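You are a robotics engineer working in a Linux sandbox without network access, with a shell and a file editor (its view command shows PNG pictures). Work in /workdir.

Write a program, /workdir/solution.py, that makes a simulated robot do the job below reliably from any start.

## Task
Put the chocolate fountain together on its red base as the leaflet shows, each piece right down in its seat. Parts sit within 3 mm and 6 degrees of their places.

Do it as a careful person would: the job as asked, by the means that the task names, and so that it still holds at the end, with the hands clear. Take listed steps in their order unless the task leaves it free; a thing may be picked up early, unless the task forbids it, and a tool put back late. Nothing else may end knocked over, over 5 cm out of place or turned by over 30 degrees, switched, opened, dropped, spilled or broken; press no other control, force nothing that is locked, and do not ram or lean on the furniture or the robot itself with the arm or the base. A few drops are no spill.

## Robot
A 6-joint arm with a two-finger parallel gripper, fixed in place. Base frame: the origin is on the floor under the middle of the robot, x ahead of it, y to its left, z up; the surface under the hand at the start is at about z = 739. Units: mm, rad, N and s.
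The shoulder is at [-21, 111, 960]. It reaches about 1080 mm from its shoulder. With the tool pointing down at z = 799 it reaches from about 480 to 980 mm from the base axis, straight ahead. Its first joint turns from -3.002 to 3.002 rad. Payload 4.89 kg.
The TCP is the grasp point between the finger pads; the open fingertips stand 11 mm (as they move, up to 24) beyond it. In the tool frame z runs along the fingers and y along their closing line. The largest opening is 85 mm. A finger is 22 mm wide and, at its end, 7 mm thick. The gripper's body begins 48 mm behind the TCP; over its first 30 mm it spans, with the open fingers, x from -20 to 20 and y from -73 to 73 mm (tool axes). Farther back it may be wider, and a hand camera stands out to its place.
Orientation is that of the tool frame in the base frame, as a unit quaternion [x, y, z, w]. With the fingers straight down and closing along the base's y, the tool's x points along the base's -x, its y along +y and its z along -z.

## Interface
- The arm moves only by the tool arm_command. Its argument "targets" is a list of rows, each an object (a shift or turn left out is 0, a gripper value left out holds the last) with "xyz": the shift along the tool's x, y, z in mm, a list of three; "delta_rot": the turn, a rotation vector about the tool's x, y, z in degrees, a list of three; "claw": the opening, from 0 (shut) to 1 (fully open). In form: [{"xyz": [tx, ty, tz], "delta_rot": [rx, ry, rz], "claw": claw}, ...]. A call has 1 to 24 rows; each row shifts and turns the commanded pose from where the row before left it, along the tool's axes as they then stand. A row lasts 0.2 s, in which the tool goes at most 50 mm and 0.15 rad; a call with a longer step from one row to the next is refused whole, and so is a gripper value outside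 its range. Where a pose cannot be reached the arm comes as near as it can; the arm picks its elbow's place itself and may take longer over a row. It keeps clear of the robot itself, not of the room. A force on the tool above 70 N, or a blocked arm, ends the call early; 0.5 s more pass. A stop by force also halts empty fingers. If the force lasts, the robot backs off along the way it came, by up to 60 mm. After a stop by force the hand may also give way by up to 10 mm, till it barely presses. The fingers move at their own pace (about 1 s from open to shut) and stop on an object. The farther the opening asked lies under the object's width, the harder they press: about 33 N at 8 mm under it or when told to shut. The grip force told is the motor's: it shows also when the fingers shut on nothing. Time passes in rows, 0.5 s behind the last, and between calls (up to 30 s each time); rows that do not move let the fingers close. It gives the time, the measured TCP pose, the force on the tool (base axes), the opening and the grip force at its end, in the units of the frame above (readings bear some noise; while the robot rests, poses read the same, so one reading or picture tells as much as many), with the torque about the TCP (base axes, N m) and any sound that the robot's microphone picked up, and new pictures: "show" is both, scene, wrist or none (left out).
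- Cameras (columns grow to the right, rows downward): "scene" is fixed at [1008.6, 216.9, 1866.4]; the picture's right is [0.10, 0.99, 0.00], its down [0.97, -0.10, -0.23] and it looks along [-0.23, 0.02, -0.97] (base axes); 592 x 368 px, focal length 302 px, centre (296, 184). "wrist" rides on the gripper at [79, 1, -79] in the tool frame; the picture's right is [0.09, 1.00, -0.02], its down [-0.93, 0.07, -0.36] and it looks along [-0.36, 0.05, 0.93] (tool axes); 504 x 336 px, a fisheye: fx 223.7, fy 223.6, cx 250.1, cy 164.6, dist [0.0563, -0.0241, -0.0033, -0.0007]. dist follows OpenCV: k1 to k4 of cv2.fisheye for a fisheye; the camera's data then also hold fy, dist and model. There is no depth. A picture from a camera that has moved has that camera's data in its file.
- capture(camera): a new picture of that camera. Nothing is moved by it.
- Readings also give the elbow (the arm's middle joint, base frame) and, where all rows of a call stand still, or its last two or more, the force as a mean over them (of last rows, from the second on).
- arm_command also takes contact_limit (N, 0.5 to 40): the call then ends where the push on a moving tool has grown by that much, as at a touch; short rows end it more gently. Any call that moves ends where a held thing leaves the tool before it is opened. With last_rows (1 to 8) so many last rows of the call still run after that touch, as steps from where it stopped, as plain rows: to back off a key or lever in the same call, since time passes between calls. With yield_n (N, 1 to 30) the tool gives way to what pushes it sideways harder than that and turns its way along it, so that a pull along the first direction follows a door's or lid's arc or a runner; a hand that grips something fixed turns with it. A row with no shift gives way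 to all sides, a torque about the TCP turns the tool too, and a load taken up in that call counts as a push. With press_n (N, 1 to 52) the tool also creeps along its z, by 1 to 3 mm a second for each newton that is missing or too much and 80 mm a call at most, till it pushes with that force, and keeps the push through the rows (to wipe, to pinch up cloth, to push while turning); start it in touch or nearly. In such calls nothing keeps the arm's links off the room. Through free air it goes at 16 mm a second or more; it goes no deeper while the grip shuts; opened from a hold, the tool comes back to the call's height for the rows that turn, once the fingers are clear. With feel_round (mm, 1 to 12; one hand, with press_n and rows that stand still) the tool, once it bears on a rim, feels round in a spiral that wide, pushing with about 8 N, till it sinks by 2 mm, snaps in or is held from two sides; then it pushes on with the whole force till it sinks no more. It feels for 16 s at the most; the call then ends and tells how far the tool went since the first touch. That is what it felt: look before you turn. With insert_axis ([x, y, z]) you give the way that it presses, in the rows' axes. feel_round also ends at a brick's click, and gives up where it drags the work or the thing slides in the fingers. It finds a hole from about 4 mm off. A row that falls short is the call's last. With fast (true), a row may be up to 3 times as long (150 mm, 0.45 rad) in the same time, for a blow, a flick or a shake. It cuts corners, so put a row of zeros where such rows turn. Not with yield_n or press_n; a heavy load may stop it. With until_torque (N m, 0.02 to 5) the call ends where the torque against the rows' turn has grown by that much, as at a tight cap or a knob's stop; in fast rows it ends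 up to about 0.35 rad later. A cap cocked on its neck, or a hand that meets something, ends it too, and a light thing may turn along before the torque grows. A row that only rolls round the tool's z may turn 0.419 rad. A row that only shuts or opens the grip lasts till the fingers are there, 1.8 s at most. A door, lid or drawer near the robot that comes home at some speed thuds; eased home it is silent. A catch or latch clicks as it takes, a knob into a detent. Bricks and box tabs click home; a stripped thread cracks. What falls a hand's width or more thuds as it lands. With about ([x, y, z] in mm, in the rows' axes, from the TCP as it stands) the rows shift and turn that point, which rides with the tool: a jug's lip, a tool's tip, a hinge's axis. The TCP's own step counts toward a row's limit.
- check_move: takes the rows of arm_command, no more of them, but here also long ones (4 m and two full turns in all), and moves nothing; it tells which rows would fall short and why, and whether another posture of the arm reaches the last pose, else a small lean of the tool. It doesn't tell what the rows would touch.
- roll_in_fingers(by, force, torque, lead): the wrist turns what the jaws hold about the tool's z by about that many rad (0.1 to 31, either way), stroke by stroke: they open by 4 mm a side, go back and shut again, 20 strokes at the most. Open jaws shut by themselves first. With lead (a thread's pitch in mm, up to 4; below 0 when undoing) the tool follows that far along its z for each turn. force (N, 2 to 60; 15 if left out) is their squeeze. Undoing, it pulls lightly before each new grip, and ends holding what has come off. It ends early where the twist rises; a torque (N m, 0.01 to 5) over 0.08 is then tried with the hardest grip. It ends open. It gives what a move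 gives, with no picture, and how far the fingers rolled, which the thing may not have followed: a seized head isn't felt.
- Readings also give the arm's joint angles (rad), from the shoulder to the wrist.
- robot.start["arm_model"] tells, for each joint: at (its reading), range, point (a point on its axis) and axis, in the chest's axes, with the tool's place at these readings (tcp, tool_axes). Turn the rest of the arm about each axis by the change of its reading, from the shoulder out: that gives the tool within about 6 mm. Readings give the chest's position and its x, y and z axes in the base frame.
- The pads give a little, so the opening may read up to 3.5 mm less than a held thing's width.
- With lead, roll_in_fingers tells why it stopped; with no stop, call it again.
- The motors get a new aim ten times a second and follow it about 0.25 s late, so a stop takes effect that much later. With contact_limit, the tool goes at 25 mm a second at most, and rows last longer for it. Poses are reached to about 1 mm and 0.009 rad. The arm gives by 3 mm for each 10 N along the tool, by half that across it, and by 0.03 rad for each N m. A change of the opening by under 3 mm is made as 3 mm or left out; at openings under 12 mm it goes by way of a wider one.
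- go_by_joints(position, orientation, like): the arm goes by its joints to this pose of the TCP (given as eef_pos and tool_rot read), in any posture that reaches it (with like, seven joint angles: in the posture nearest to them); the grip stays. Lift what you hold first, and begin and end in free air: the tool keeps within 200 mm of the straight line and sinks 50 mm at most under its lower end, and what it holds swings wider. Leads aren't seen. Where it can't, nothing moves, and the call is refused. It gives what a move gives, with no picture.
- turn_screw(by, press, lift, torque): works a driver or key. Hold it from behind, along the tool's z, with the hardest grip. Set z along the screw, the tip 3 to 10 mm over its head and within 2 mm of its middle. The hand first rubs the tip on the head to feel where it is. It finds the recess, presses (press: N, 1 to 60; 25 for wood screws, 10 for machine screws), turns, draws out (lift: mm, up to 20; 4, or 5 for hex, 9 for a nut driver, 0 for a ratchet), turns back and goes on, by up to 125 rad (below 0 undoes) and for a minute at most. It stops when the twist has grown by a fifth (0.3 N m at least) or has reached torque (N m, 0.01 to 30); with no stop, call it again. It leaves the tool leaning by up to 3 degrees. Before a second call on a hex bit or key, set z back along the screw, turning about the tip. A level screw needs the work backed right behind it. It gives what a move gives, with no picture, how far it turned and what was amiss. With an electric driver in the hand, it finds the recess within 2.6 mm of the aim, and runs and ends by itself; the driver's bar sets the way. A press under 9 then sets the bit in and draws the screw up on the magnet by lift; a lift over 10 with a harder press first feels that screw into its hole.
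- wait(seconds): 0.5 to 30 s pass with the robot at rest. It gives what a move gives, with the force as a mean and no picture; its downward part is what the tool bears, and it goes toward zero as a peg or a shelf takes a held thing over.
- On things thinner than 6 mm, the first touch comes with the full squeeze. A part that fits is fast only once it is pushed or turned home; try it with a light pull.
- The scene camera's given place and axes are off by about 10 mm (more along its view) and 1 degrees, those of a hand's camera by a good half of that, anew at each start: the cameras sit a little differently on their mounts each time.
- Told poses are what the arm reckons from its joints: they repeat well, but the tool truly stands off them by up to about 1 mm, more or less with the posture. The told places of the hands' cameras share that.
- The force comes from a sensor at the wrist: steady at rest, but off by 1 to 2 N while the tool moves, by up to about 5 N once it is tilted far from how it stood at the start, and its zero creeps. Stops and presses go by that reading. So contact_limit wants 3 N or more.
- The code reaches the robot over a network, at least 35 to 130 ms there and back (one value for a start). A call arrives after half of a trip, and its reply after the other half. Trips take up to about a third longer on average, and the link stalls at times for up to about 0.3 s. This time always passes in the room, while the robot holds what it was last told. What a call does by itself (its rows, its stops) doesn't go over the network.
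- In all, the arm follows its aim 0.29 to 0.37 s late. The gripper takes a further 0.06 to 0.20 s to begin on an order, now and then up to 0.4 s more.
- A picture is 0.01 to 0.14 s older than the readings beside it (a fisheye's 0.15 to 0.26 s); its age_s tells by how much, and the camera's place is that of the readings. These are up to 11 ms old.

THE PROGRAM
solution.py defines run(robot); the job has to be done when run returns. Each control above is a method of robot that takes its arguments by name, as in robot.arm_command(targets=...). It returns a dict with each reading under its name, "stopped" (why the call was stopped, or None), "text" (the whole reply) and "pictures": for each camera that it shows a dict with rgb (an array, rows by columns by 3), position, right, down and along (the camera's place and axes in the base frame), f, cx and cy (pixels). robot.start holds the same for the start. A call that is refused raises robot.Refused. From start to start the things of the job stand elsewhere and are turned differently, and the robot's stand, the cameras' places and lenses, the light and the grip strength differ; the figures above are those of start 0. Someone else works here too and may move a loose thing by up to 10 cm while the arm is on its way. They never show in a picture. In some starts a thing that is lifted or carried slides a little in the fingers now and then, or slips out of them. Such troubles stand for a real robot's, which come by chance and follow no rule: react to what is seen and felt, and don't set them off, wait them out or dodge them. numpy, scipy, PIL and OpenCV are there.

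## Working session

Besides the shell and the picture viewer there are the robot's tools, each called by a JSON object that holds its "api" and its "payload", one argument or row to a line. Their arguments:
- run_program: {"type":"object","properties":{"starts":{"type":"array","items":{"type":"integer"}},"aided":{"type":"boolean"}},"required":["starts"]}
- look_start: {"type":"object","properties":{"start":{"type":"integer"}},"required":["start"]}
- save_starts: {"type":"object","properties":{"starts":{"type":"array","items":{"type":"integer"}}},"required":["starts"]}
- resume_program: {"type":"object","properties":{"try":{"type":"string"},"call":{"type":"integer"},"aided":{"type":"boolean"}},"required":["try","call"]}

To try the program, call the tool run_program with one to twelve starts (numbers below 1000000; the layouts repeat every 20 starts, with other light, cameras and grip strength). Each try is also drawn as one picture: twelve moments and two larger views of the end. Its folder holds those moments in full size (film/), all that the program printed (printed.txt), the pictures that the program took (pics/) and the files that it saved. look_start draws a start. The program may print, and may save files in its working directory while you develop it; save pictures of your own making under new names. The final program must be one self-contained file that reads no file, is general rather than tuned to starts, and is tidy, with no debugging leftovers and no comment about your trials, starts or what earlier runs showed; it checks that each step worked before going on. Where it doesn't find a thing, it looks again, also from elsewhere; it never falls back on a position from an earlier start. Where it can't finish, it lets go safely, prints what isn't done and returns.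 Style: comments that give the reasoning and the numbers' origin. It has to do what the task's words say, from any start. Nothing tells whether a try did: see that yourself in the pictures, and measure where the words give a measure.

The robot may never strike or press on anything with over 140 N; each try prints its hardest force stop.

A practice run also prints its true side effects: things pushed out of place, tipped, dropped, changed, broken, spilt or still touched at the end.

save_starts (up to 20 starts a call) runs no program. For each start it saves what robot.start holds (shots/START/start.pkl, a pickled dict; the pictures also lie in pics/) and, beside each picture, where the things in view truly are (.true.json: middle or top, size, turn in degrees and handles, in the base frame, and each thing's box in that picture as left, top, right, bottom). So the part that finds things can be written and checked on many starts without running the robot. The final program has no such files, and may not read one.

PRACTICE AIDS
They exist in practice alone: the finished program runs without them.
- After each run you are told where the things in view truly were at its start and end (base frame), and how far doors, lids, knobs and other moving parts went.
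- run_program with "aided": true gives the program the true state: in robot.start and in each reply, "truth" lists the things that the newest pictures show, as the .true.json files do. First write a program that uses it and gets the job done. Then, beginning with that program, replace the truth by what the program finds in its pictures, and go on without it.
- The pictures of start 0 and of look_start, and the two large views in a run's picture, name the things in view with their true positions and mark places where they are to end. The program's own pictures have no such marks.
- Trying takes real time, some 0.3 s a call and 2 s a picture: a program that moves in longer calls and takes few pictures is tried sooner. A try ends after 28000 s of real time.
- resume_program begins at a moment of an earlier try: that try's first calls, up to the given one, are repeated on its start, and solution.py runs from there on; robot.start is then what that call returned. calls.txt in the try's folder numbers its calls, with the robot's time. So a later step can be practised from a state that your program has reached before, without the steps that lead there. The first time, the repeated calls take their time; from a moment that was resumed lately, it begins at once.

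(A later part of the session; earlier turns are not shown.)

```bash
cd /workdir && cat src/f_plan.py src/g_job.py
```

```text
# -------------------------------------------------------------------------------- planning

# For each piece: the width that the pads close on, how far down its profile the fingertips
# may reach, and the leans to try, best first.  The auger stands up to 126 mm above the grip,
# and passes the hand's connector once the hand leans by 42 degrees; the camera then also sees
# piece and seat from the side.  Over 25 degrees it would come down on the basin's rim.
LEANS = (42, 34, 26, 13, 0)
Grip = collections.namedtuple("Grip", "width lowest leans")
GRIPS = {
    "basin": Grip(38.2, 8.0, (25, 13, 0)),
    "auger": Grip(18.0, 100.0, LEANS),
    "column piece": Grip(36.2, 13.5, LEANS + (52, 62)),
    "large tier": Grip(36.4, 22.0, LEANS),
    "medium tier": Grip(36.4, 22.0, LEANS),
    "small tier": Grip(36.4, 22.0, LEANS),
    "crown": Grip(50.4, 12.0, LEANS),
}
GRIP_DEPTH = 12.0  # the piece's axis crosses the pads this far beyond the TCP, 11 mm from their tips
TIGHT = 5.0  # the least gap that a planned grip may leave


def open_width(part):
    """12 mm of air on either side; more for the auger, which falls over at a touch."""
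    return max(GRIPS[part.kind].width * part.rig.scale, 36) + 24


def grip_poses(part, askew=False):
    """Hand poses that hold a piece across its hub, best leans first.

    With askew they are instead poses that hold a lying piece anyhow, only to move it.
    """
    grip, towards = GRIPS[part.kind], azimuth_of(part.axis)
    for lean, step in itertools.product(rad(grip.leans), range(0, 360, 90 if askew else 15)):
        tool = leaning(towards + rad(step), lean)
        if askew:
            point = part.middle
        else:
            tool = swing(UP, part.axis) @ tool
            point = part.at(grip.lowest) + part.axis * 11 * (np.cos(lean) + np.sin(lean))
        # Fingers that close level, and a hand within 49 degrees of plumb, stay off the table.
        if abs(tool[2, 1]) < 0.2 and tool[2, 2] < -0.65 and tool[2, 0] > -0.72:
            yield Pose(point - GRIP_DEPTH * tool[:, 2], tool)


def carrying(held, foot, axis, tool):
    """The pose nearest to these tool axes that puts the held piece's foot and axis there."""
    tool = swing(tool @ held.axis, axis) @ tool
    return Pose(foot - tool @ held.at(0), tool)


def seat_on(stack):
    """The next piece, as it is to sit on this stack."""
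    kind, carrier, height = STEPS[len(stack)]
    rig = stack[0].rig
    return Part(kind, rig, stack[carrier].at(height) + UP * rig.scale * SHAPES[kind].height / 2)


def headroom(stack):
    """How far above its seat the next piece's foot passes the top of all that stands."""
    return max(part.at(part.shape.height)[2] for part in stack) - seat_on(stack).at(0)[2]


def hover_height(stack):
    """Well over the auger, and high enough for the camera to see the seat under a tier's rim."""
    return max(headroom(stack) + 40, 100)


class Planner:
    """Chooses hand poses by the room they leave."""

    def __init__(self, arm, scene):
        self.arm, self.scene = arm, scene

    def rank(self, poses, part, others, lifts):
        """The poses that keep clear of the others, also when lifted, roomy and untwisted first."""
        obstacles, rated = self.scene.obstacles(others), []
        for index, pose in enumerate(poses):
            gap = ROOMY
            for lift in lifts:
                if gap >= TIGHT:
                    gap = min(gap, self.arm.clearance(pose.shifted(UP * lift), open_width(part), obstacles))
            if gap >= TIGHT:
                rated.append((min(gap, 30) - 3 * abs(roll_of(pose)) - 0.15 * index, pose))
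        return [pose for _, pose in sorted(rated, key=first, reverse=True)]

    def seating(self, held, stack, loose):
        """The best pose in which the held piece sits on the stack, or None."""
        foot = seat_on(stack).at(0)
        poses = [carrying(held, foot, UP, leaning(azimuth_of(foot) + a, 0))
                 for a in rad([0, -20, 20, -45, 45, -70, 70, -100, 100])]
        ranked = self.rank(poses, held, stack + loose, np.linspace(0, hover_height(stack), 5))
        return ranked[0] if ranked and held.axis[2] < -0.4 else None

    def fetching(self, part, stack, loose):
        """The best grip on a loose piece with which it can also be seated, or None."""
        others = [p for p in loose if p is not part]
        tried = set()
        for pose in self.rank(grip_poses(part), part, stack + others, (0, 35, 70)):
            held = part.in_hand(pose)
            lean = round(held.axis[2], 2)
            if lean not in tried and self.seating(held, stack, others):
                return pose
            tried.add(lean)
        return None

    def next_piece(self, stack, loose):
        """The loose piece for the next step, and its grip (None if it cannot be fetched)."""
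        choice = sorted((p for p in loose if p.kind == STEPS[len(stack)][0]),
                        key=lambda p: (p.tilt > rad(45), level_length(p.middle)))
        grips = ((part, self.fetching(part, stack, loose)) for part in choice)
        return next((pair for pair in grips if pair[1]), (choice[0], None))

    def stranded(self):
        """Plays the remaining steps through; gives the first piece that cannot be fetched
        at its turn, and the stack as it will then stand."""
        stack, loose = list(self.scene.stack), list(self.scene.loose)
        while len(stack) < len(STEPS) and any(p.kind == STEPS[len(stack)][0] for p in loose):
            part, grip = self.next_piece(stack, loose)
            if not grip:
                return part, stack
            loose.remove(part)
            stack.append(seat_on(stack))
        return None, None

    def resting(self, held, tool, loose, later_stack):
        """A pose that sets the held piece on the mat, upright or lying as it is with these
        tool axes, where it can be fetched for later_stack; or None."""
        if (tool @ held.axis)[2] > 0.7:
            tool = swing(tool @ held.axis, UP) @ tool
        depth = held.shape.depth((tool @ held.axis)[2]) * held.rig.scale
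        for spot in self.scene.free_spots(held.shape.radius)[:20]:
            tools = [turn(UP * a) @ tool for a in rad(np.arange(0, 360, 30))]
            poses = [Pose(spot + UP * depth - t @ held.middle, t) for t in tools]
            for pose in self.rank(poses, held, self.scene.stack + loose, (0, 35, 70)):
                if self.fetching(held.carried_to(pose), later_stack, loose):
                    return pose
        return None

    def shifting(self, part, later_stack):
        """A grip with which a stranded piece can be moved to a better place, or None."""
        others = [p for p in self.scene.loose if p is not part]
        grips = self.rank(grip_poses(part, part.tilt > rad(45)), part, self.scene.stack + others, (0, 35, 70))
        return next((g for g in grips[:8] if self.resting(part.in_hand(g), g.tool, others, later_stack)), None)


# --------------------------------------------------------------------------------- the job

HIGH = TABLE_Z + 350  # the fingertips are then 60 mm over the leaflet, the tallest thing about

# Sideways corrections for a piece that stops short.  A spigot finds its socket from 1.5 mm off
# (0.7 mm of play and a chamfer), so these two rings cover errors of up to 4 mm.
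NUDGES = [np.zeros(3)] + [r * heading(a) for r, count in ((1.5, 6), (3.0, 9))
                          for a in np.linspace(0, 2 * np.pi, count, endpoint=False)]


def is_seated(part, stack):
    """Whether the part sits on the stack within the task's 3 mm and 6 degrees."""
    return np.linalg.norm(part.middle - seat_on(stack).middle) < 3 and part.tilt < rad(6)


def track(part, view, reach=5):
    """Refines a resting part's pose with one more picture; False if that shows it gone."""
    if len(view.outline(part)[0]) < 25:
        return True
    score, _ = best_pose([part], [view], reach, 0)
    if score < 0.5: log("   track", part, score, len(view.outline(part)[0]))  #DBG
    if score < STILL_THERE:
        return False
    part.views.append(view)
    fit([part], part.views)
    return True


STILL_THERE = 0.35


class Job:
    def __init__(self, robot):
        self.robot, self.scene = robot, Scene()
        self.arm = Arm(robot, self.scene)
        self.plan = Planner(self.arm, self.scene)
        self.sweeps = 0

    # ---- looking round

    def look_from_above(self, azimuth, radius):
        # The camera is tilted 25 degrees towards the fingers; leaning back makes up for half of that.
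        self.arm.travel(Pose(heading(azimuth) * radius + UP * HIGH, leaning(azimuth, rad(-14))))
        return self.arm.look()

    def sweep(self, towards):
        """Five pictures along the mat, from other places each time."""
        radius, shift = ((730, 0), (780, 7), (660, -7))[self.sweeps % 3]
        self.sweeps += 1
        side = 1 if azimuth_of(self.arm.pose.tcp) > azimuth_of(towards) else -1
        return [self.look_from_above(azimuth_of(towards) + rad(side * a + shift), radius)
                for a in (28, 14, 0, -14, -28)]

    def circle_base(self):
        """Close pictures of the base with the hand turned every way, which tell the camera's
        mounting error from the base's own position."""
        views, foot = [], self.scene.foot
        for turned, lean, back, aside in ((70, 35, 90, 30), (100, 0, -20, 40), (0, 0, 20, -70),
                                          (0, 40, 100, 0), (-50, 35, 80, 0), (-100, 0, -20, -40)):
            azimuth = azimuth_of(foot) + rad(turned)
            # 250 mm up, the hand is well over the standing auger.
            pose = raised(Pose(foot + turn(UP * azimuth) @ (-back, aside, 250), leaning(azimuth, rad(lean))), 0)
            if self.arm.clearance(pose, self.arm.opening, self.scene.obstacles(self.scene.parts)) > 30:
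                self.arm.travel(pose)
                views.append(self.arm.look())
        return views

    def get_bearings(self):
        arm, scene = self.arm, self.scene
        arm.travel(raised(arm.pose, HIGH))
        for hint in base_hints(self.robot.capture(camera="scene")["pictures"]["scene"]):
            scene.overview = self.sweep(hint)
            scene.find_base(scene.overview, hint)
            if scene.stack:
                break
        else:
            self.look_from_above(rad(40) * (-1) ** self.sweeps, 500)  # the arm may have hidden it
            raise Trouble("the red base is not to be seen")
        scene.find_fixtures(scene.overview)
        views = scene.overview + self.circle_base()
        fit(scene.stack, views, (12, 12, 10, 8, 6, 4, 3, 2, 2, 1.5, 1.5), slack=20, sway=0.01, calibrate=True)
        scene.stack[0].views = list(views)
        scene.find_fixtures(scene.overview)
        scene.search(views)
        fit(scene.parts, views, (2, 1.5, 1.5), calibrate=True)
        log("rig", scene.rig.mount * [1e3, 1e3, 1e3, 1, 1, 1], f"{scene.rig.scale:.4f}")  #DBG
        for p in scene.parts: log(" ", p, support(p, views))  #DBG
        pickle.dump(dict(mount=scene.rig.mount, scale=scene.rig.scale, fixtures=scene.fixtures, parts=[(p.kind, p.middle, p.axes) for p in scene.parts]), open("scene.pkl", "wb")); pickle.dump(self.robot.start, open("start.pkl", "wb"))  #DBG

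    def take_stock(self):
        """Looks over the whole table again and brings every part's pose up to date."""
        scene = self.scene
        views = scene.overview = self.sweep(scene.foot)
        for part in scene.parts[1:]:
            score, now = best_pose([part], views, 5, 0)
            log("  stock", part, score, now.middle - part.middle)  #DBG
            if part in scene.loose and (score < FOUND or np.linalg.norm(now.middle - part.middle) > 6):
                scene.loose.remove(part)
        scene.search(views)

    # ---- handling

    def watch_held(self):
        """Takes a picture and finds in it how the held piece now lies in the fingers."""
        view = self.arm.look()
        pose, held = view.pose, self.arm.held
        # Between flat pads a piece can only slide along them and turn about their normal.
        pivot = UP * GRIP_DEPTH
        turns = [turn((0, rad(a), 0)) for a in (0, -8, 8, -16, 16)]
        guesses = [held.posed(pivot + t @ (held.middle - pivot), t @ held.axes).carried_to(pose) for t in turns]
        score, part = best_pose(guesses, [view], 5, 8)
        log("  held", score, "d", part.in_hand(pose).at(0) - held.at(0), "rot", np.degrees(np.cross(held.axis, part.in_hand(pose).axis)), part, "w", self.arm.opening, "F", self.arm.reading.get("mean force"))  #DBG
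        if score > STILL_THERE:
            self.arm.held = part.in_hand(pose)
        return view

    def pick_up(self, part, grip):
        arm, scene = self.arm, self.scene
        held = part.in_hand(grip)
        log("pick", part, grip, "gap", arm.clearance(grip, open_width(part), scene.obstacles([p for p in scene.parts if p is not part])))  #DBG
        arm.set_opening(open_width(part))
        arm.travel(grip.shifted(UP * 70))
        for height in (25, 0, None):
            if not track(part, arm.look()):
                scene.loose.remove(part)
                raise Trouble(f"the {part.kind} is no longer where it was")
            log("  seen", part)  #DBG
            if height is not None:
                tool = swing(grip.tool @ held.axis, part.axis) @ grip.tool
                if not arm.creep(Pose(part.middle - tool @ held.middle + UP * height, tool)):
                    raise Trouble(f"the hand touched something on its way to the {part.kind}")
        arm.set_opening(0)
        scene.loose.remove(part)
        log("  width", arm.opening, arm.reading["ft_force"])  #DBG
        if abs(arm.opening - GRIPS[part.kind].width * scene.rig.scale) > 6:
            raise Trouble(f"the fingers missed the {part.kind}")
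        arm.held = part.in_hand(arm.pose)
        self.watch_held()  #DBG
        if not arm.creep(arm.pose.shifted(UP * 70), force=15):
            raise Trouble(f"the {part.kind} is caught on something")
        self.watch_held()

    def let_go(self):
        """Opens the fingers and backs out; gives the piece as two pictures then show it."""
        arm = self.arm
        part, arm.held = arm.held.carried_to(arm.pose), None
        arm.set_opening(open_width(part))
        views = [arm.look()]
        arm.creep(arm.pose.shifted(-45 * arm.pose.tool[:, 2]))
        views.append(arm.look())
        score, found = best_pose([part], views, 4, 4)
        log("  released", part, "->", score, found)  #DBG
        if score < STILL_THERE:
            raise Trouble(f"the {part.kind} did not stay where it was put")
        found.views = views
        return found

    def lower(self, foot, top):
        """Lowers the held piece until its foot bears on the seat; top is how far the auger stands over that."""
        arm = self.arm
        weight = arm.push
        fit_length = 15 if arm.held.kind == "auger" else 9  # of the shaft, or of a spigot

        def over(point, height):
            return carrying(arm.held, point + UP * height, UP, arm.pose.tool)

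        def left():
            return arm.held.carried_to(arm.pose).at(0)[2] - foot[2]

        # Each stage mends the aim while it goes down, as that is when the arm is most exact.
        for height in ([top + 20, top + 5] if top > 30 else []) + [fit_length + 22, fit_length + 5, -5]:
            # A column may fit the auger snugly, and then takes a firm push all the way.  A socket
            # is first felt for lightly: pressed on a rim, a piece would turn in the fingers.
            light = 40 if height > 0 else max(arm.push - weight, 0) + 6
            tries = [(nudge, light) for nudge in NUDGES[:7]] + [(nudge, light + 20) for nudge in NUDGES]
            for count, (nudge, force) in enumerate(tries):
                if count:
                    arm.follow([arm.pose.shifted(UP * 3), over(foot + nudge, left() + 4)])
                arrived = arm.creep(over(foot + nudge, height), 4.0 if height > 0 else 1.2, force + weight - arm.push)
                log(" stage", height, "nudge", nudge, force, "arrived", arrived, "off", arm.held.carried_to(arm.pose).at(0) - foot, "push", arm.push - weight)  #DBG
                if not arrived and 1 < left() < fit_length - 2.5:  # it has entered, but sits tight
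                    arm.creep(arm.pose.shifted(UP * -(left() + 15)), 1.2, force + 20)
                    log(" firm", left())  #DBG
                self.watch_held()
                if height < 0 and abs(left()) < 2.5:
                    return
                if arrived:
                    foot = foot + nudge
                    break
            else:
                break
        raise Trouble(f"the {arm.held.kind} does not go into its seat")

    def put_on(self):
        arm, stack = self.arm, self.scene.stack
        pose = self.plan.seating(arm.held, stack, self.scene.loose)
        if not pose:
            raise Trouble(f"the {arm.held.kind} cannot be seated as it is held")
        arm.travel(pose.shifted(UP * hover_height(stack)))
        view = self.watch_held()
        carrier = stack[STEPS[len(stack)][1]]
        for p in stack: log("  stack", p, *[(s, fmt(q.middle - p.middle), len(view.outline(p)[0])) for s, q in [best_pose([p], [view], 4, 0)]][0])  #DBG
        if not track(carrier, view):
            raise Trouble("the fountain is no longer where it was")
        self.lower(seat_on(stack).at(0), headroom(stack))
        part = self.let_go()
        log("SEATED?", part.kind, part.at(0) - seat_on(stack).at(0), part.middle - seat_on(stack).middle, np.degrees(part.tilt), "t", arm.reading["time"])  #DBG
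        if not is_seated(part, stack):
            self.scene.loose.append(part)
            raise Trouble(f"the {part.kind} is not right down in its seat")
        stack.append(part)

    def put_down(self, later_stack):
        arm = self.arm
        pose = self.plan.resting(arm.held, arm.pose.tool, self.scene.loose, later_stack)
        log("put down", pose)  #DBG
        if not pose:
            raise Trouble(f"there is no place to put the {arm.held.kind} down")
        arm.travel(pose.shifted(UP * 70))
        self.watch_held()
        if arm.creep(pose.shifted(UP * 10)):
            arm.creep(pose.shifted(UP * -10), step=1.2)
        self.scene.loose.append(self.let_go())

    def next_step(self):
        scene = self.scene
        kind = STEPS[len(scene.stack)][0]
        if not any(part.kind == kind for part in scene.loose):
            raise Trouble(f"the {kind} is not to be seen")
        part, grip = self.plan.next_piece(scene.stack, scene.loose)
        view = self.look_from_above(azimuth_of(part.middle), np.clip(level_length(part.middle), 600, 780))
        if not all([track(p, view) for p in scene.loose]):
            self.take_stock()
            part, grip = self.plan.next_piece(scene.stack, scene.loose)
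        # Once the auger stands it bars the way to the far side, so that is cleared beforehand.
        stranded, later_stack = self.plan.stranded() if kind == "auger" or not grip else (None, None)
        shift = stranded and self.plan.shifting(stranded, later_stack)
        if shift:
            self.pick_up(stranded, shift)
            self.put_down(later_stack)
        elif grip:
            self.pick_up(part, grip)
            self.put_on()
        else:
            raise Trouble(f"the hand cannot get at the {kind}")

    def recover(self):
        """Gets the hand empty and clear after a trouble, and looks at what has changed."""
        arm = self.arm
        if not arm.held:
            arm.set_opening(max(arm.opening, 60))
        over_stack = level_length(arm.pose.tcp - self.scene.foot) < 60
        clear = seat_on(self.scene.stack).at(0)[2] + hover_height(self.scene.stack) + 50 if over_stack else self.scene.foot[2] + 110
        arm.creep(arm.pose.shifted(UP * max(clear - arm.pose.tcp[2], 5)), force=15)
        if arm.held:
            self.put_down(self.scene.stack)
        self.take_stock()


def run(robot):
    job, troubles = Job(robot), 0
    troubled = False
    while len(job.scene.stack) < len(STEPS) and troubles < 3:
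        try:
            if not job.scene.stack:
                job.get_bearings()
            elif troubled:
                job.recover()
            troubled = False
            job.next_step()
        except (Trouble, robot.Refused) as trouble:
            print(f"Trouble: {trouble}.")
            log("TROUBLE", trouble)  #DBG
            troubles, troubled = troubles + 1, True
    job.arm.creep(job.arm.pose.shifted(UP * 30))
    print("done", len(job.scene.stack))
```

```bash
cd /workdir && ls runs dev shots && cat dev/common.py dev/sum.sh dev/t_plan.py dev/ov.py dev/crop.py dev/lib0.py
```

```text
dev:
a.png
b.png
build.sh
cal0.py
colours.py
common.py
crop.py
debug.py
e1.py
e2.py
e3.py
e4.py
e5.py
fitshape.py
helix.py
lib0.py
m0.png
m1.png
m2.png
m3.png
masks.py
mont.py
ov.py
prof.py
shapes0.py
sum.sh
t_cal.py
t_find.py
t_parts.py
t_plan.py

runs:
003_start1
004_start1
005_start13
006_start13
007_start13
008_start13
009_start20
009_start21
009_start22
009_start23
009_start24
009_start25
009_start26
009_start27
009_start28
009_start29
010_start13
011_start13
012_start13
013_start13
014_start10
014_start11
014_start12
014_start13

shots:
0
1
10
11
12
13
14
15
16
17
18
19
2
3
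4
5
6
7
8
9
import sys,pickle,glob,json,time,os; sys.path.insert(0,'dev')
os.environ['OMP_NUM_THREADS']='1'; os.environ['OPENBLAS_NUM_THREADS']='1'
for f in sorted(glob.glob('src/[a-y]*.py')): exec(compile(open(f).read(),f,'exec'))
from mont import mont
np.set_printoptions(suppress=True,linewidth=200,precision=2)
short={'fountain motor base':'base','fountain basin':'basin','fountain auger':'auger','column piece':'column piece','large fountain tier':'large tier','medium fountain tier':'medium tier','small fountain tier':'small tier','fountain crown':'crown'}
def load(f,rig):
    d=pickle.load(open(f,'rb'))
    return View(d,Pose(np.array(d['eef']),Rotation.from_quat(d['rot']).as_matrix()),d['width'],rig)
def overlay(v,parts,size=500,crop=True):
    pxs=[v.outline(p)[1] for p in parts]; px=np.vstack(pxs)
    if crop and len(px): lo=np.maximum(px.min(0)-12,0).astype(int); hi=(px.max(0)+12).astype(int)
    else: lo=np.array([0,0]); hi=np.array(v.rgb.shape[1::-1])
    S=size/(hi-lo).max()
    im=cv2.resize(v.data['rgb'][lo[1]:hi[1],lo[0]:hi[0],::-1],None,fx=S,fy=S,interpolation=cv2.INTER_CUBIC)
    for q in px: cv2.circle(im,tuple(np.round((q-lo+0.5)*S-0.5).astype(int)),1 if S>1.8 else 0,(0,255,0),-1)
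    return im
exec(open('dev/debug.py').read())
np.set_printoptions(suppress=True,linewidth=200,precision=2)
def loadv(run,n,rig=None):
    d=pickle.load(open(f'{run}/v{n:03d}.pkl','rb'))
    if rig is None: rig=Rig(); rig.mount,rig.scale=d['mount'],d['scale']
    return View(d['data'],Pose(d['tcp'],d['tool']),d['opening'],rig,[Part(k,rig,m,a) for k,m,a in d['parts']])
#!/bin/bash
# short digest of runs
for d in "$@"; do echo "== $d"; python3 - $d <<'P'
import sys,re
L=open(sys.argv[1]+'/log.txt').read().splitlines(); out=[]; cur=''
num=lambda s:[float(x) for x in re.findall(r'-?\d+\.?\d*',s)]
for l in L:
    n=l[1:l.index(']')]; t=l[l.index(']')+1:].strip()
    if t.startswith('pick'): cur=f"[{n}] {t[6:9]} gap{num(t)[-1]:.0f} lean{num(t)[-3]:.0f}"; push=0
    elif t.startswith('stage'):
        v=num(t)
        if v[-1]>4 and 'True' in t and not push: cur+=f' drag{v[-1]:.0f}'; push=1
        if 'False' in t: cur+=f' ({v[-4]:.1f},{v[-3]:.1f})@{v[-2]:.1f}'
    elif t.startswith('firm'): cur+=' '+t
    elif t.startswith('held'):
        v=num(t)
        if v[0]<0.5 or max(map(abs,v[1:4]))>1.8 or max(map(abs,v[4:7]))>2.5: cur+=f' [{n} held {v[0]} d{v[1]:.1f},{v[2]:.1f},{v[3]:.1f} r{v[5]:.0f}]'
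    elif t.startswith('SEATED'): v=num(t); print(cur,f'=> {v[3]:.1f},{v[4]:.1f},{v[5]:.1f} tilt {v[6]:.1f}'); cur=''
    elif t.startswith('TROUBLE') or t.startswith('put down'): print(cur,f'[{n}]',t[:90]); cur=''
    elif t.startswith('track') and num(t)[-2]<0.35: print(f'[{n}]',t[:90])
print(cur)
P
done
exec(open('dev/common.py').read())
class Fake:
    def __init__(s,st): s.start=st
def setpose(arm,p,op): arm.reading=dict(eef_pos=p.tcp,tool_rot=Rotation.from_matrix(p.tool).as_quat(),grip_width=op)
def load_scene(d):
    D=pickle.load(open(d+'/scene.pkl','rb')); sc=Scene(); sc.rig.mount,sc.rig.scale=D['mount'],D['scale']; sc.fixtures=D['fixtures']
    P=[Part(k,sc.rig,m,a) for k,m,a in D['parts']]
    for p in P:
        if p.tilt<rad(6) or p.tilt>rad(150): p.axes=np.eye(3)
    sc.stack,sc.loose=P[:1],P[1:]; return sc
for d in sys.argv[1:]:
    sc=load_scene(d); arm=Arm(Fake(pickle.load(open(d+'/start.pkl','rb'))),sc); pl=Planner(arm,sc); out=[]; t0=time.time()
    sc.overview=[load(f'{d}/cap_s{k}.pkl',sc.rig) for k in range(3)] if os.path.exists(d+'/cap_s0.pkl') else [loadv(d,k,sc.rig) for k in range(1,6)]
    for kind,_,_ in STEPS[1:]:
        while kind=='auger':
            p,ls=pl.stranded()
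            if not p: break
            g=pl.shifting(p,ls)
            if not g: out.append('NOSHIFT'); break
            sc.loose.remove(p); q=pl.resting(p.in_hand(g),g.tool,sc.loose,ls); sc.loose.append(p.in_hand(g).carried_to(q)); out.append(f"SHIFT {fmt(p)} {fmt(g)} {fmt(q)} {fmt(sc.loose[-1])}")
        for part in sorted([p for p in sc.loose if p.kind==kind],key=lambda p:p.tilt):
            g=pl.fetching(part,sc.stack,sc.loose)
            if g: break
        sc.loose.remove(part)
        if g:
            ob=sc.obstacles(sc.parts); held=part.in_hand(g); s=pl.seating(held,sc.stack,sc.loose)
            rel=lambda g:(np.degrees(azimuth_of(g.tool[:,1])-azimuth_of(g.tcp))-90+180)%360-180
            txt=f"{kind[:3]} r{level_length(part.middle):.0f} {np.degrees(np.arccos(-held.axis[2])):.0f}@{rel(g):.0f} c{arm.clearance(g,open_width(part),ob):.0f}>{rel(s):.0f} c{arm.clearance(s,open_width(part),ob):.0f}"
            try:
                arm.held=None; sc.loose.append(part); r=arm.route(g.shifted(UP*70)); txt+=f" n{len(r)}"; sc.loose.remove(part)
                setpose(arm,g.shifted(UP*70),36); arm.held=held; h=s.shifted(UP*(headroom(sc.stack)+50)); r=arm.route(h); txt+=f"+{len(r)}"
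            except Trouble as e:
                txt+=' NOROUTE'
                if part in sc.loose: sc.loose.remove(part)
            setpose(arm,s.shifted(-50*s.tool[:,2]),60)
            out.append(txt)
        else: out.append(f"{kind[:3]} r{level_length(part.middle):.0f} NONE")
        sc.stack.append(seat_on(sc.stack))
    print(d[-2:],round(time.time()-t0),' | '.join(out))
# ov.py RUN kind size cols n n n ... : overlay of the stored part of that kind (last one), or 'all' / 'none'
exec(open('dev/common.py').read())
run,kind,size,cols=sys.argv[1:5]; ims=[]
for n in map(int,sys.argv[5:]):
    v=loadv(run,n)
    if kind=='none': im=cv2.resize(v.data['rgb'][:,:,::-1],None,fx=int(size)/504,fy=int(size)/504,interpolation=cv2.INTER_CUBIC)
    else: im=overlay(v,v.parts if kind=='all' else [p for p in v.parts if p.kind.startswith(kind)][-1:],int(size),kind!='all')
    cv2.putText(im,str(n),(5,20),0,0.7,(0,0,255),2); ims.append(im)
mont(ims,int(cols),'dev/a.png')
# crop.py RUN x0 y0 x1 y1 scale cols n...
import sys,pickle,cv2; sys.path.insert(0,'dev')
from mont import mont
run=sys.argv[1]; x0,y0,x1,y1=map(int,sys.argv[2:6]); sc=float(sys.argv[6]); ims=[]
for n in map(int,sys.argv[8:]):
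    im=pickle.load(open(f'{run}/v{n:03d}.pkl','rb'))['data']['rgb'][y0:y1,x0:x1,::-1]
    im=cv2.resize(im,None,fx=sc,fy=sc,interpolation=cv2.INTER_CUBIC); cv2.putText(im,str(n),(5,20),0,0.7,(0,0,255),2); ims.append(im)
mont(ims,int(sys.argv[7]),'dev/a.png')
import numpy as np, cv2, pickle
from scipy.spatial.transform import Rotation as Rot
D=np.radians
def unit(v):
    v=np.asarray(v,float); return v/np.linalg.norm(v)
def turn(v): return Rot.from_rotvec(v).as_matrix()

class Arm:
    def __init__(s, robot):
        s.r=robot; s.last=robot.start
    @property
    def p(s): return np.array(s.last['eef_pos'],float)
    @property
    def R(s): return Rot.from_quat(s.last['tool_rot']).as_matrix()
    def rows(s,p,R,step=45,astep=0.14):
        p0=s.p; R0=s.R
        rv=Rot.from_matrix(R0.T@R).as_rotvec()
        n=max(1,int(np.ceil(max(np.linalg.norm(p-p0)/step,np.linalg.norm(rv)/astep))))
        out=[]; Rc=R0
        for i in range(n):
            out.append({'xyz':(Rc.T@(p-p0)/n).tolist(),'delta_rot':np.degrees(rv/n).tolist()})
            Rc=Rc@Rot.from_rotvec(rv/n).as_matrix()
        return out
    def go(s,p=None,R=None,step=45,claw=None,v=False,**kw):
        p=s.p if p is None else np.asarray(p,float); R=s.R if R is None else R
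        c=s.r.check_move(targets=s.rows(p,R,1000,3))['text']
        if 'every row' not in c:
            print('UNREACH',p.round(),c); return False
        rows=s.rows(p,R,step)
        if claw is not None: rows[0]['claw']=claw
        for i in range(0,len(rows),24):
            s.last=s.r.arm_command(targets=rows[i:i+24],**kw)
            if s.last['stopped']:
                print('STOP',s.last['stopped'],s.p,s.last['ft_force']); return False
        if v or np.linalg.norm(s.p-p)>2 or np.linalg.norm(s.last['ft_force'])>6:
            print('go',p.round(1),'err',(s.p-p).round(2),np.degrees(Rot.from_matrix(s.R@R.T).as_rotvec()).round(2),'F',s.last['ft_force'],'w',s.last['grip_width'],'t',s.last['time'])
        return True
    def claw(s,c):
        s.last=s.r.arm_command(targets=[{'claw':c}]); print('claw',c,s.last['grip_width'],s.last['finger_force'],s.last['ft_force'])
    def wait(s,t=0.5):
        s.last=s.r.wait(seconds=t); return s.last
    def snap(s,name,cam='wrist'):
        s.wait()
        c=s.r.capture(camera=cam)
        d=dict(c['pictures'][cam]); d['eef']=s.last['eef_pos']; d['rot']=s.last['tool_rot']; d['truth']=c.get('truth'); d['width']=s.last['grip_width']
        pickle.dump(d,open(f'cap_{name}.pkl','wb'))
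        return d

def frame(z,x):
    z=unit(z); x=np.asarray(x,float); x=unit(x-z*(x@z)); return np.column_stack([x,np.cross(z,x),z])
def down(az,tilt=0):
    d=np.array([np.cos(az),np.sin(az),0]); up=np.array([0,0,1.])
    return frame(d*np.sin(tilt)-up*np.cos(tilt),-d*np.cos(tilt)-up*np.sin(tilt))
```

View /workdir/start0/pics/000_scene.png

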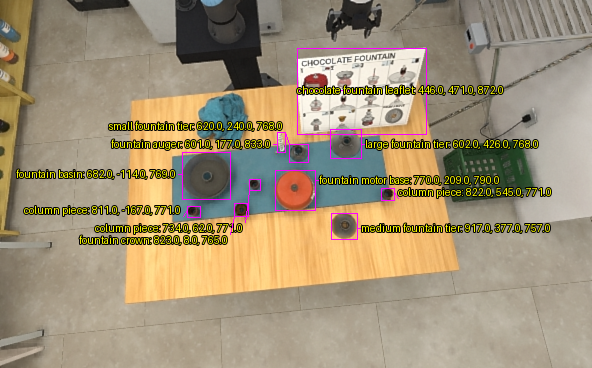

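```bash
cd /workdir && dev/sum.sh runs/014*; ls runs/014_start11 | head -20; grep -n "TROUBLE\|stock\|cand" runs/014_start11/log.txt | tail -50
```

```text
== runs/014_start10
[12] bas gap46 lean25 (-0.3,-0.6)@0.3 => -0.6,-0.5,0.2 tilt 0.1
[24] aug gap33 lean42 (-0.9,0.3)@0.5 => -0.7,0.2,-0.7 tilt 0.8
[36] col gap29 lean43 [41 held 0.8 d1.7,-0.4,-2.8 r3] drag14 [45 held 0.61 d-2.2,-0.2,1.4 r-6] (0.3,-0.1)@1.2 firm -4.35 [47 held 0.63 d-2.1,0.4,-3.3 r-0] => 1.3,-0.0,-0.5 tilt 0.2
[50] lar gap31 lean42 (-0.1,-0.2)@0.8 => -0.1,-0.1,0.6 tilt 0.2
[64] col gap28 lean39 [69 held 0.77 d2.2,0.0,-3.6 r4] drag15 [73 held 0.6 d-1.6,-0.4,1.3 r-6] [74 held 0.61 d0.1,0.1,1.5 r3] (0.8,0.6)@-0.4 => 0.3,0.5,-0.5 tilt 0.3
[80] track <medium tier foot [729.9 385.7 758.7] tilt 0.5@13> 0.05 345
[78] med gap41 lean33 [80] TROUBLE the medium tier is no longer where it was
[86] med gap58 lean42 (-0.8,0.1)@1.0 => -0.8,-0.2,0.6 tilt 0.2
[100] col gap29 lean40 [105 held 0.77 d1.5,0.0,-2.8 r3] drag10 [110 held 0.61 d-1.3,-0.1,1.1 r-5] (2.6,-0.1)@0.9 => -0.4,0.0,0.1 tilt 1.2
[114] sma gap32 lean42 (-0.3,-0.4)@1.1 firm 0.59 => -0.0,-0.2,0.5 tilt 0.5
[126] cro gap60 lean42 (-0.4,0.2)@-0.0 => 0.3,0.1,-0.2 tilt 0.1

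== runs/014_start11
[12] bas gap43 lean26 [19 held 0.74 d1.5,-0.1,1.9 r-0] (-1.0,-0.1)@0.5 => -0.8,-0.4,0.5 tilt 0.3
[24] aug gap49 lean42 [29] TROUBLE the auger slipped out of the fingers
[35] aug gap40 lean42 (-0.5,-1.0)@0.1 => -0.9,-0.1,0.8 tilt 0.1
[47] col gap11 lean41 [52] TROUBLE the column piece slipped out of the fingers
[58] track <column piece foot [ 893.4 -305.4  734.7] tilt 1.5@4> 0.20 76
[63] col gap8 lean38 drag11 (0.3,0.2)@-0.0 => -0.5,1.0,-0.4 tilt 0.3
[77] lar gap48 lean42 (-0.1,-0.3)@0.5 => -0.3,-0.2,0.6 tilt 0.1
[91] col gap60 lean42 drag10 (0.1,0.3)@-0.4 => 0.4,-0.0,-0.3 tilt 0.5
[105] med gap27 lean41 (0.5,0.0)@0.1 => 0.2,-0.2,0.5 tilt 0.4
 [119] TROUBLE the hand cannot get at the column piece

== runs/014_start12
[12] bas gap46 lean25 [18 held 0.35 d0.9,0.3,4.1 r-8] [19 held 0.51 d3.7,0.2,5.4 r-0] (0.4,0.6)@0.1 => -0.0,0.5,0.1 tilt 0.1
[24] aug gap53 lean42 [28 held 0.8 d-0.8,-0.1,-3.4 r-1] (-0.3,-0.5)@1.7 firm 1.43 => -0.7,-0.7,0.4 tilt 0.2
[38] col gap23 lean42 drag16 (-0.2,-0.2)@-0.0 => -1.2,-0.3,-0.6 tilt 1.2
[52] lar gap45 lean42 (-0.2,-0.2)@0.3 => 0.2,-0.4,0.7 tilt 0.6
[66] col gap54 lean42 [71] TROUBLE the column piece slipped out of the fingers
 [75] TROUBLE there is no clear way for the arm
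 [81] TROUBLE the hand cannot get at the column piece

== runs/014_start13
[12] bas gap37 lean25 (-0.0,0.0)@0.8 => -0.1,0.3,0.8 tilt 0.2
[24] aug gap44 lean42 [28 held 0.85 d-0.4,0.2,-2.3 r-1] (-0.7,0.5)@3.4 firm 3.27 => -0.9,0.7,1.4 tilt 0.1
[36] col gap34 lean42 [41 held 0.78 d1.6,-0.0,-2.5 r2] drag14 [46 held 0.57 d-1.4,0.2,-0.7 r-5] (0.1,0.0)@1.9 firm 1.17 => 2.0,-0.7,-0.8 tilt 0.6
[50] lar gap39 lean42 (0.0,0.4)@0.9 => -0.5,0.2,0.8 tilt 0.8
[64] col gap19 lean42 drag9 (0.0,0.3)@-0.1 => -1.3,0.3,0.0 tilt 1.3
[78] med gap41 lean42 (0.4,-0.2)@0.1 => 0.1,-0.5,0.4 tilt 0.5
[92] col gap56 lean39 [97 held 0.8 d1.5,-0.0,-2.3 r2] drag16 [102 held 0.61 d-1.2,0.4,0.9 r-5] (1.0,0.8)@0.6 [103 held 0.73 d0.9,-0.5,0.8 r3] => -0.0,0.8,-0.1 tilt 0.6
 [105] TROUBLE the small tier is not to be seen
[111] sma gap32 lean42 (0.4,0.1)@0.8 => -0.2,-0.1,0.9 tilt 0.8
[125] cro gap44 lean43 (-0.7,-0.5)@-0.2 => -0.1,-0.0,-0.1 tilt 1.0

calls.txt
film
film.png
log.txt
pics
printed.txt
scene.pkl
solution.py
start.pkl
v001.pkl
v002.pkl
v003.pkl
v004.pkl
v005.pkl
v006.pkl
v007.pkl
v008.pkl
v009.pkl
v010.pkl
v011.pkl
10:[11] cand <medium tier foot [969.8 129.  749.5] tilt 0.3@20> 0.65 True 1
11:[11] cand <crown foot [1041.   312.5  756.4] tilt 73.7@-164> 0.56 False 0
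12:[11] cand <small tier foot [975.2 124.3 750.5] tilt 12.3@139> 0.47 False 0
13:[11] cand <auger foot [ 338.1 -231.9  749.2] tilt 0.7@9> 0.45 True 0
14:[11] cand <medium tier foot [783.5 174.4 750.6] tilt 13.9@167> 0.44 False 0
15:[11] cand <crown foot [236.6 493.8 737.8] tilt 15.6@134> 0.42 True 0
16:[11] cand <column piece foot [ 923.1 -394.8  734.2] tilt 9.8@110> 0.42 False 0
17:[11] cand <large tier foot [965.6 134.7 748.7] tilt 10.8@-24> 0.40 False 0
18:[11] cand <large tier foot [ 743.6 -732.2  739.7] tilt 11.0@-132> 0.20 True 0
19:[11] cand <medium tier foot [ 738.1 -708.1  744.1] tilt 10.5@-103> 0.17 True 0
20:[11] cand <basin foot [ 702.4 -728.2  743.9] tilt 11.5@35> 0.16 True 0
21:[11] cand <small tier foot [ 291.1 -443.   752.2] tilt 15.3@-166> 0.13 True 0
22:[11] cand <basin foot [ 562.3 -709.9  755.4] tilt 10.0@79> 0.12 True 0
23:[11] cand <auger foot [238.7 449.6 743.1] tilt 6.3@98> 0.04 True 0
60:[29] TROUBLE the auger slipped out of the fingers
61:[34]   stock <basin foot [867.8 -63.4 807.5] tilt 0.3@-7> 0.68 [ 0.43 -0.4   0.03]
62:[34]   stock <column piece foot [ 847.6 -235.3  749.5] tilt 0.3@137> 0.72 [-0.07 -0.14  0.37]
63:[34]   stock <column piece foot [ 881.  -286.6  749.6] tilt 1.4@-61> 0.64 [ 0.08 -0.02  0.63]
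64:[34]   stock <large tier foot [775.2 175.5 750.3] tilt 0.3@167> 0.70 [ 0.22  0.08 -0.62]
65:[34]   stock <crown foot [ 921.  -401.5  737.9] tilt 1.2@-93> 0.68 [-0.37  0.51  1.05]
66:[34]   stock <column piece foot [1019.4  310.8  738.2] tilt 3.4@50> 0.70 [-1.9 -2.3  1.5]
67:[34]   stock <small tier foot [ 690.2 -182.9  749.9] tilt 0.1@-50> 0.58 [-0.07 -0.26 -0.08]
68:[34]   stock <medium tier foot [970.2 129.5 749.4] tilt 0.6@30> 0.61 [-0.39 -0.1   0.32]
69:[34] cand <auger foot [681.2 -65.  749.5] tilt 0.1@-6> 0.56 True 1
70:[34] cand <auger foot [1117.3 -443.6  751.9] tilt 3.7@129> 0.36 True 0
98:[52] TROUBLE the column piece slipped out of the fingers
99:[57]   stock <basin foot [867.8 -63.4 807.5] tilt 0.3@-7> 0.70 [-0.1  -0.33  0.73]
100:[57]   stock <auger foot [867.8 -63.2 817.2] tilt 0.1@-135> 0.64 [ 0.48 -0.47 -0.11]
101:[57]   stock <column piece foot [ 847.6 -235.3  749.4] tilt 0.3@157> 0.72 [-0.44  0.06  1.02]
102:[57]   stock <large tier foot [775.2 175.5 750.3] tilt 0.4@165> 0.71 [ 0.21 -0.08 -0.01]
103:[57]   stock <crown foot [ 921.  -401.5  737.9] tilt 1.2@-93> 0.61 [-0.4   0.06  0.4 ]
104:[57]   stock <column piece foot [1019.4  310.9  738.2] tilt 3.3@47> 0.61 [-2.2  -2.18  2.03]
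105:[57]   stock <small tier foot [ 690.2 -183.   749.8] tilt 0.1@-37> 0.66 [-0.34 -0.1   0.3 ]
106:[57]   stock <medium tier foot [970.2 129.5 749.4] tilt 0.6@30> 0.59 [-2.31 -0.69  2.51]
107:[57] cand <column piece foot [ 893.4 -305.4  734.7] tilt 1.5@4> 0.54 True 1
108:[57] cand <column piece foot [514.6 281.4 750. ] tilt 89.6@138> 0.21 True 0
109:[57] cand <column piece foot [481.6 176.5 760.3] tilt 91.4@2> 0.21 True 0
111:[63]   stock <basin foot [867.8 -63.4 807.5] tilt 0.3@-7> 0.64 [ 0.26 -0.27  0.26]
112:[63]   stock <auger foot [867.8 -63.2 817.2] tilt 0.1@-135> 0.65 [ 0.96 -0.28 -0.55]
113:[63]   stock <column piece foot [ 847.6 -235.3  749.4] tilt 0.3@170> 0.73 [-0.07  0.12  0.22]
114:[63]   stock <large tier foot [775.2 175.5 750.3] tilt 0.4@166> 0.71 [ 0.12 -0.07 -0.19]
115:[63]   stock <crown foot [ 921.  -401.5  737.9] tilt 1.2@-93> 0.59 [ 0.68 -0.15 -0.24]
116:[63]   stock <column piece foot [1019.2  310.9  738.2] tilt 3.3@45> 0.51 [ 0.07  0.6  -0.22]
117:[63]   stock <small tier foot [ 690.2 -183.   749.8] tilt 0.1@11> 0.62 [ 0.37 -0.09 -0.24]
118:[63]   stock <medium tier foot [970.1 129.5 749.4] tilt 0.6@29> 0.61 [-0.71  0.05  0.89]
119:[63]   stock <column piece foot [ 893.4 -305.4  734.7] tilt 1.5@4> 0.56 [-8.27 13.18  7.41]
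120:[63] cand <column piece foot [ 880.4 -285.1  749.3] tilt 3.8@-31> 0.73 True 1
121:[63] cand <column piece foot [443.5 129.6 767.8] tilt 96.3@-17> 0.32 True 0
122:[63] cand <column piece foot [562.1 567.4 758.6] tilt 93.0@113> 0.22 True 0
226:[119] TROUBLE the hand cannot get at the column piece
```

```bash
cd /workdir && time python3 dev/t_plan.py runs/014_start11 runs/014_start12
```

```text
11 3 bas r788 25@43 c48>0 c13 n11+11 | NOSHIFT | aug r682 42@21 c49>0 c60 n7+9 | col r927 42@-42 c10>0 c14 n17+14 | lar r795 42@-103 c32>0 c15 n20+25 | col r880 42@61 c54>0 c14 n19+13 | med r979 34@-8 c34>0 c14 n14+11 | col r1067 NONE | sma r714 42@120 c37>0 c15 n18+26 | cro r1005 42@24 c51>0 c22 n18+13
12 3 bas r632 25@42 c54>-20 c14 n13+14 | aug r609 42@-18 c46>0 c60 n9+8 | col r736 42@145 c25>-20 c11 n28+31 | lar r765 42@-109 c60>-20 c15 n16+22 | col r760 42@51 c51>-20 c15 n23+12 | med r927 34@-45 c31>0 c13 n22+11 | col r1037 42@-7 c9>0 c15 n19+14 | sma r651 42@57 c48>0 c15 n13+13 | cro r856 42@-3 c60>0 c23 n20+16
real	0m6.400s
user	0m6.277s
sys	0m0.072s
```

```bash
cd /workdir && sed -n 50,60p runs/014_start11/log.txt; sed -n 90,98p runs/014_start11/log.txt; grep -n "" runs/014_start12/log.txt | sed -n '/\[66\]/,$p' | cut -c1-170; head -5 runs/014_start12/calls.txt
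```

```text
[21]   held 0.75 d [ 0.03 -0.23 -0.04] rot [-0.1   0.09  0.05] <basin foot [867.6 -63.4 807.5] tilt 0.2@-102> w 39.30 F [0.05, 0.66, -0.55]
[23]   released <basin foot [867.6 -63.4 807.5] tilt 0.2@-102> -> 0.83 <basin foot [867.8 -63.4 807.5] tilt 0.3@-7>
[23] SEATED? basin [-0.86 -0.35  0.45] [-0.76 -0.36  0.45] 0.28 t 111.90
[24] pick <auger foot [678.6 -64.7 749.8] tilt 0.2@-7> <tcp [671.2 -66.9 876. ] lean 42 az 15> gap 49.46
[25]   seen <auger foot [678.4 -64.4 749.4] tilt 0.2@-14>
[26]   seen <auger foot [678.4 -64.3 749.4] tilt 0.2@-11>
[27]   seen <auger foot [678.4 -64.3 749.4] tilt 0.2@-11>
[27]   width 18.90 [-0.5, 0.9, 0.2]
[28]   held 0.86 d [-0.02  0.07 -0.28] rot [ 0.23 -0.   -0.2 ] <auger foot [678.2 -64.3 749.6] tilt 0.3@66> w 18.90 F [-0.36, 0.64, 0.3]
[29]   held 0.87 d [-0.27  0.2  -0.12] rot [-0.1   0.13  0.09] <auger foot [678.3 -64.3 819.4] tilt 0.4@47> w 18.90 F [-0.42, 0.77, -0.9]
[29] TROUBLE the auger slipped out of the fingers
[46] SEATED? auger [-0.89 -0.09  0.77] [-0.95 -0.15  0.77] 0.06 t 216.40
[47] pick <column piece foot [ 881.3 -287.1  749.3] tilt 0.4@-75> <tcp [ 875.8 -281.7  787.9] lean 41 az -46> gap 11.05
[48]   seen <column piece foot [ 881.4 -286.8  749.8] tilt 0.2@48>
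[49]   seen <column piece foot [ 881.2 -286.4  750. ] tilt 0.2@-37>
[50]   seen <column piece foot [ 881.2 -286.4  750. ] tilt 0.4@-34>
[50]   width 36.30 [0.3, 0.7, -1.2]
[51]   held 0.81 d [-0.49  0.74  0.16] rot [-0.54  0.16  0.48] <column piece foot [ 882.1 -286.2  750.2] tilt 0.8@-98> w 36.30 F [0.4, 0.88, -1.26]
[52]   held 0.78 d [ 0.26  0.19 -0.12] rot [-0.02 -0.21  0.02] <column piece foot [ 881.5 -285.9  818.9] tilt 0.7@-112> w 36.30 F [0.89, 0.75, -2.3]
[52] TROUBLE the column piece slipped out of the fingers
129:[66]    track <medium tier foot [656.6 654.3 760.5] tilt 0.5@37> 0.46 65
130:[66] pick <column piece foot [750.4 125.3 759.9] tilt 0.5@171> <tcp [747.9 133.1 798.7] lean 42 az -75> gap 53.66
131:[67]   seen <column piece foot [750.  125.3 760.4] tilt 0.2@166>
132:[68]   seen <column piece foot [749.9 125.5 760.6] tilt 0.2@-159>
133:[69]   seen <column piece foot [749.9 125.5 760.6] tilt 0.1@-167>
134:[69]   width 37.60 [-1.2, -1.0, -0.2]
135:[70]   held 0.73 d [-0.21 -0.04  0.15] rot [-0.05 -0.1   0.05] <column piece foot [749.9 125.3 760.7] tilt 0.2@159> w 37.60 F [-1.33, -1.15, -0.19]
136:[71]   held 0.77 d [-0.02  0.58 -0.17] rot [-0.12 -0.16  0.11] <column piece foot [750.5 125.1 830.4] tilt 0.4@154> w 37.60 F [-0.68, -2.6, -1.41]
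137:[71] TROUBLE the column piece slipped out of the fingers
138:[75] TROUBLE there is no clear way for the arm
139:[80]   stock <basin foot [637.8 427.8 820.6] tilt 0.1@-127> 0.79 [ 0.03 -0.24 -0.31]
140:[80]   stock <auger foot [637.3 426.8 830.6] tilt 0.2@-139> 0.67 [ 0.1   0.49 -1.3 ]
141:[80]   stock <column piece foot [636.2 427.6 838.3] tilt 1.4@-4> 0.00 [0. 0. 0.]
142:[80]   stock <large tier foot [637.  427.4 864.5] tilt 0.6@-97> 0.71 [ 0.35 -0.04 -0.28]
143:[80]   stock <crown foot [854.3  47.8 748.3] tilt 1.2@-75> 0.73 [ 0.35 -0.17 -0.31]
144:[80]   stock <small tier foot [616.8 209.6 759.7] tilt 0.1@-12> 0.68 [-0.02 -0.46 -0.08]
145:[80]   stock <column piece foot [635.9 817.5 761.3] tilt 2.6@83> 0.41 [ 0.7  -0.65  0.01]
146:[80]   stock <medium tier foot [656.6 654.3 760.5] tilt 0.6@41> 0.62 [-0.16  0.03 -0.4 ]
147:[80] cand <column piece foot [707.2 279.5 778.9] tilt 89.2@121> 0.62 True 2
148:[80] cand <column piece foot [639.6 822.  755.9] tilt 3.4@38> 0.54 True 1
149:[80] cand <column piece foot [ 134.8 1020.8  782.9] tilt 89.5@-125> 0.45 True 0
150:[80] cand <column piece foot [1033.7 -225.6  771.9] tilt 83.5@-153> 0.27 True 0
151:[81] TROUBLE the hand cannot get at the column piece
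1 0.8 s arm_command
2 0.9 s capture
3 4.2 s arm_command
4 5.3 s wait
5 5.4 s capture
```

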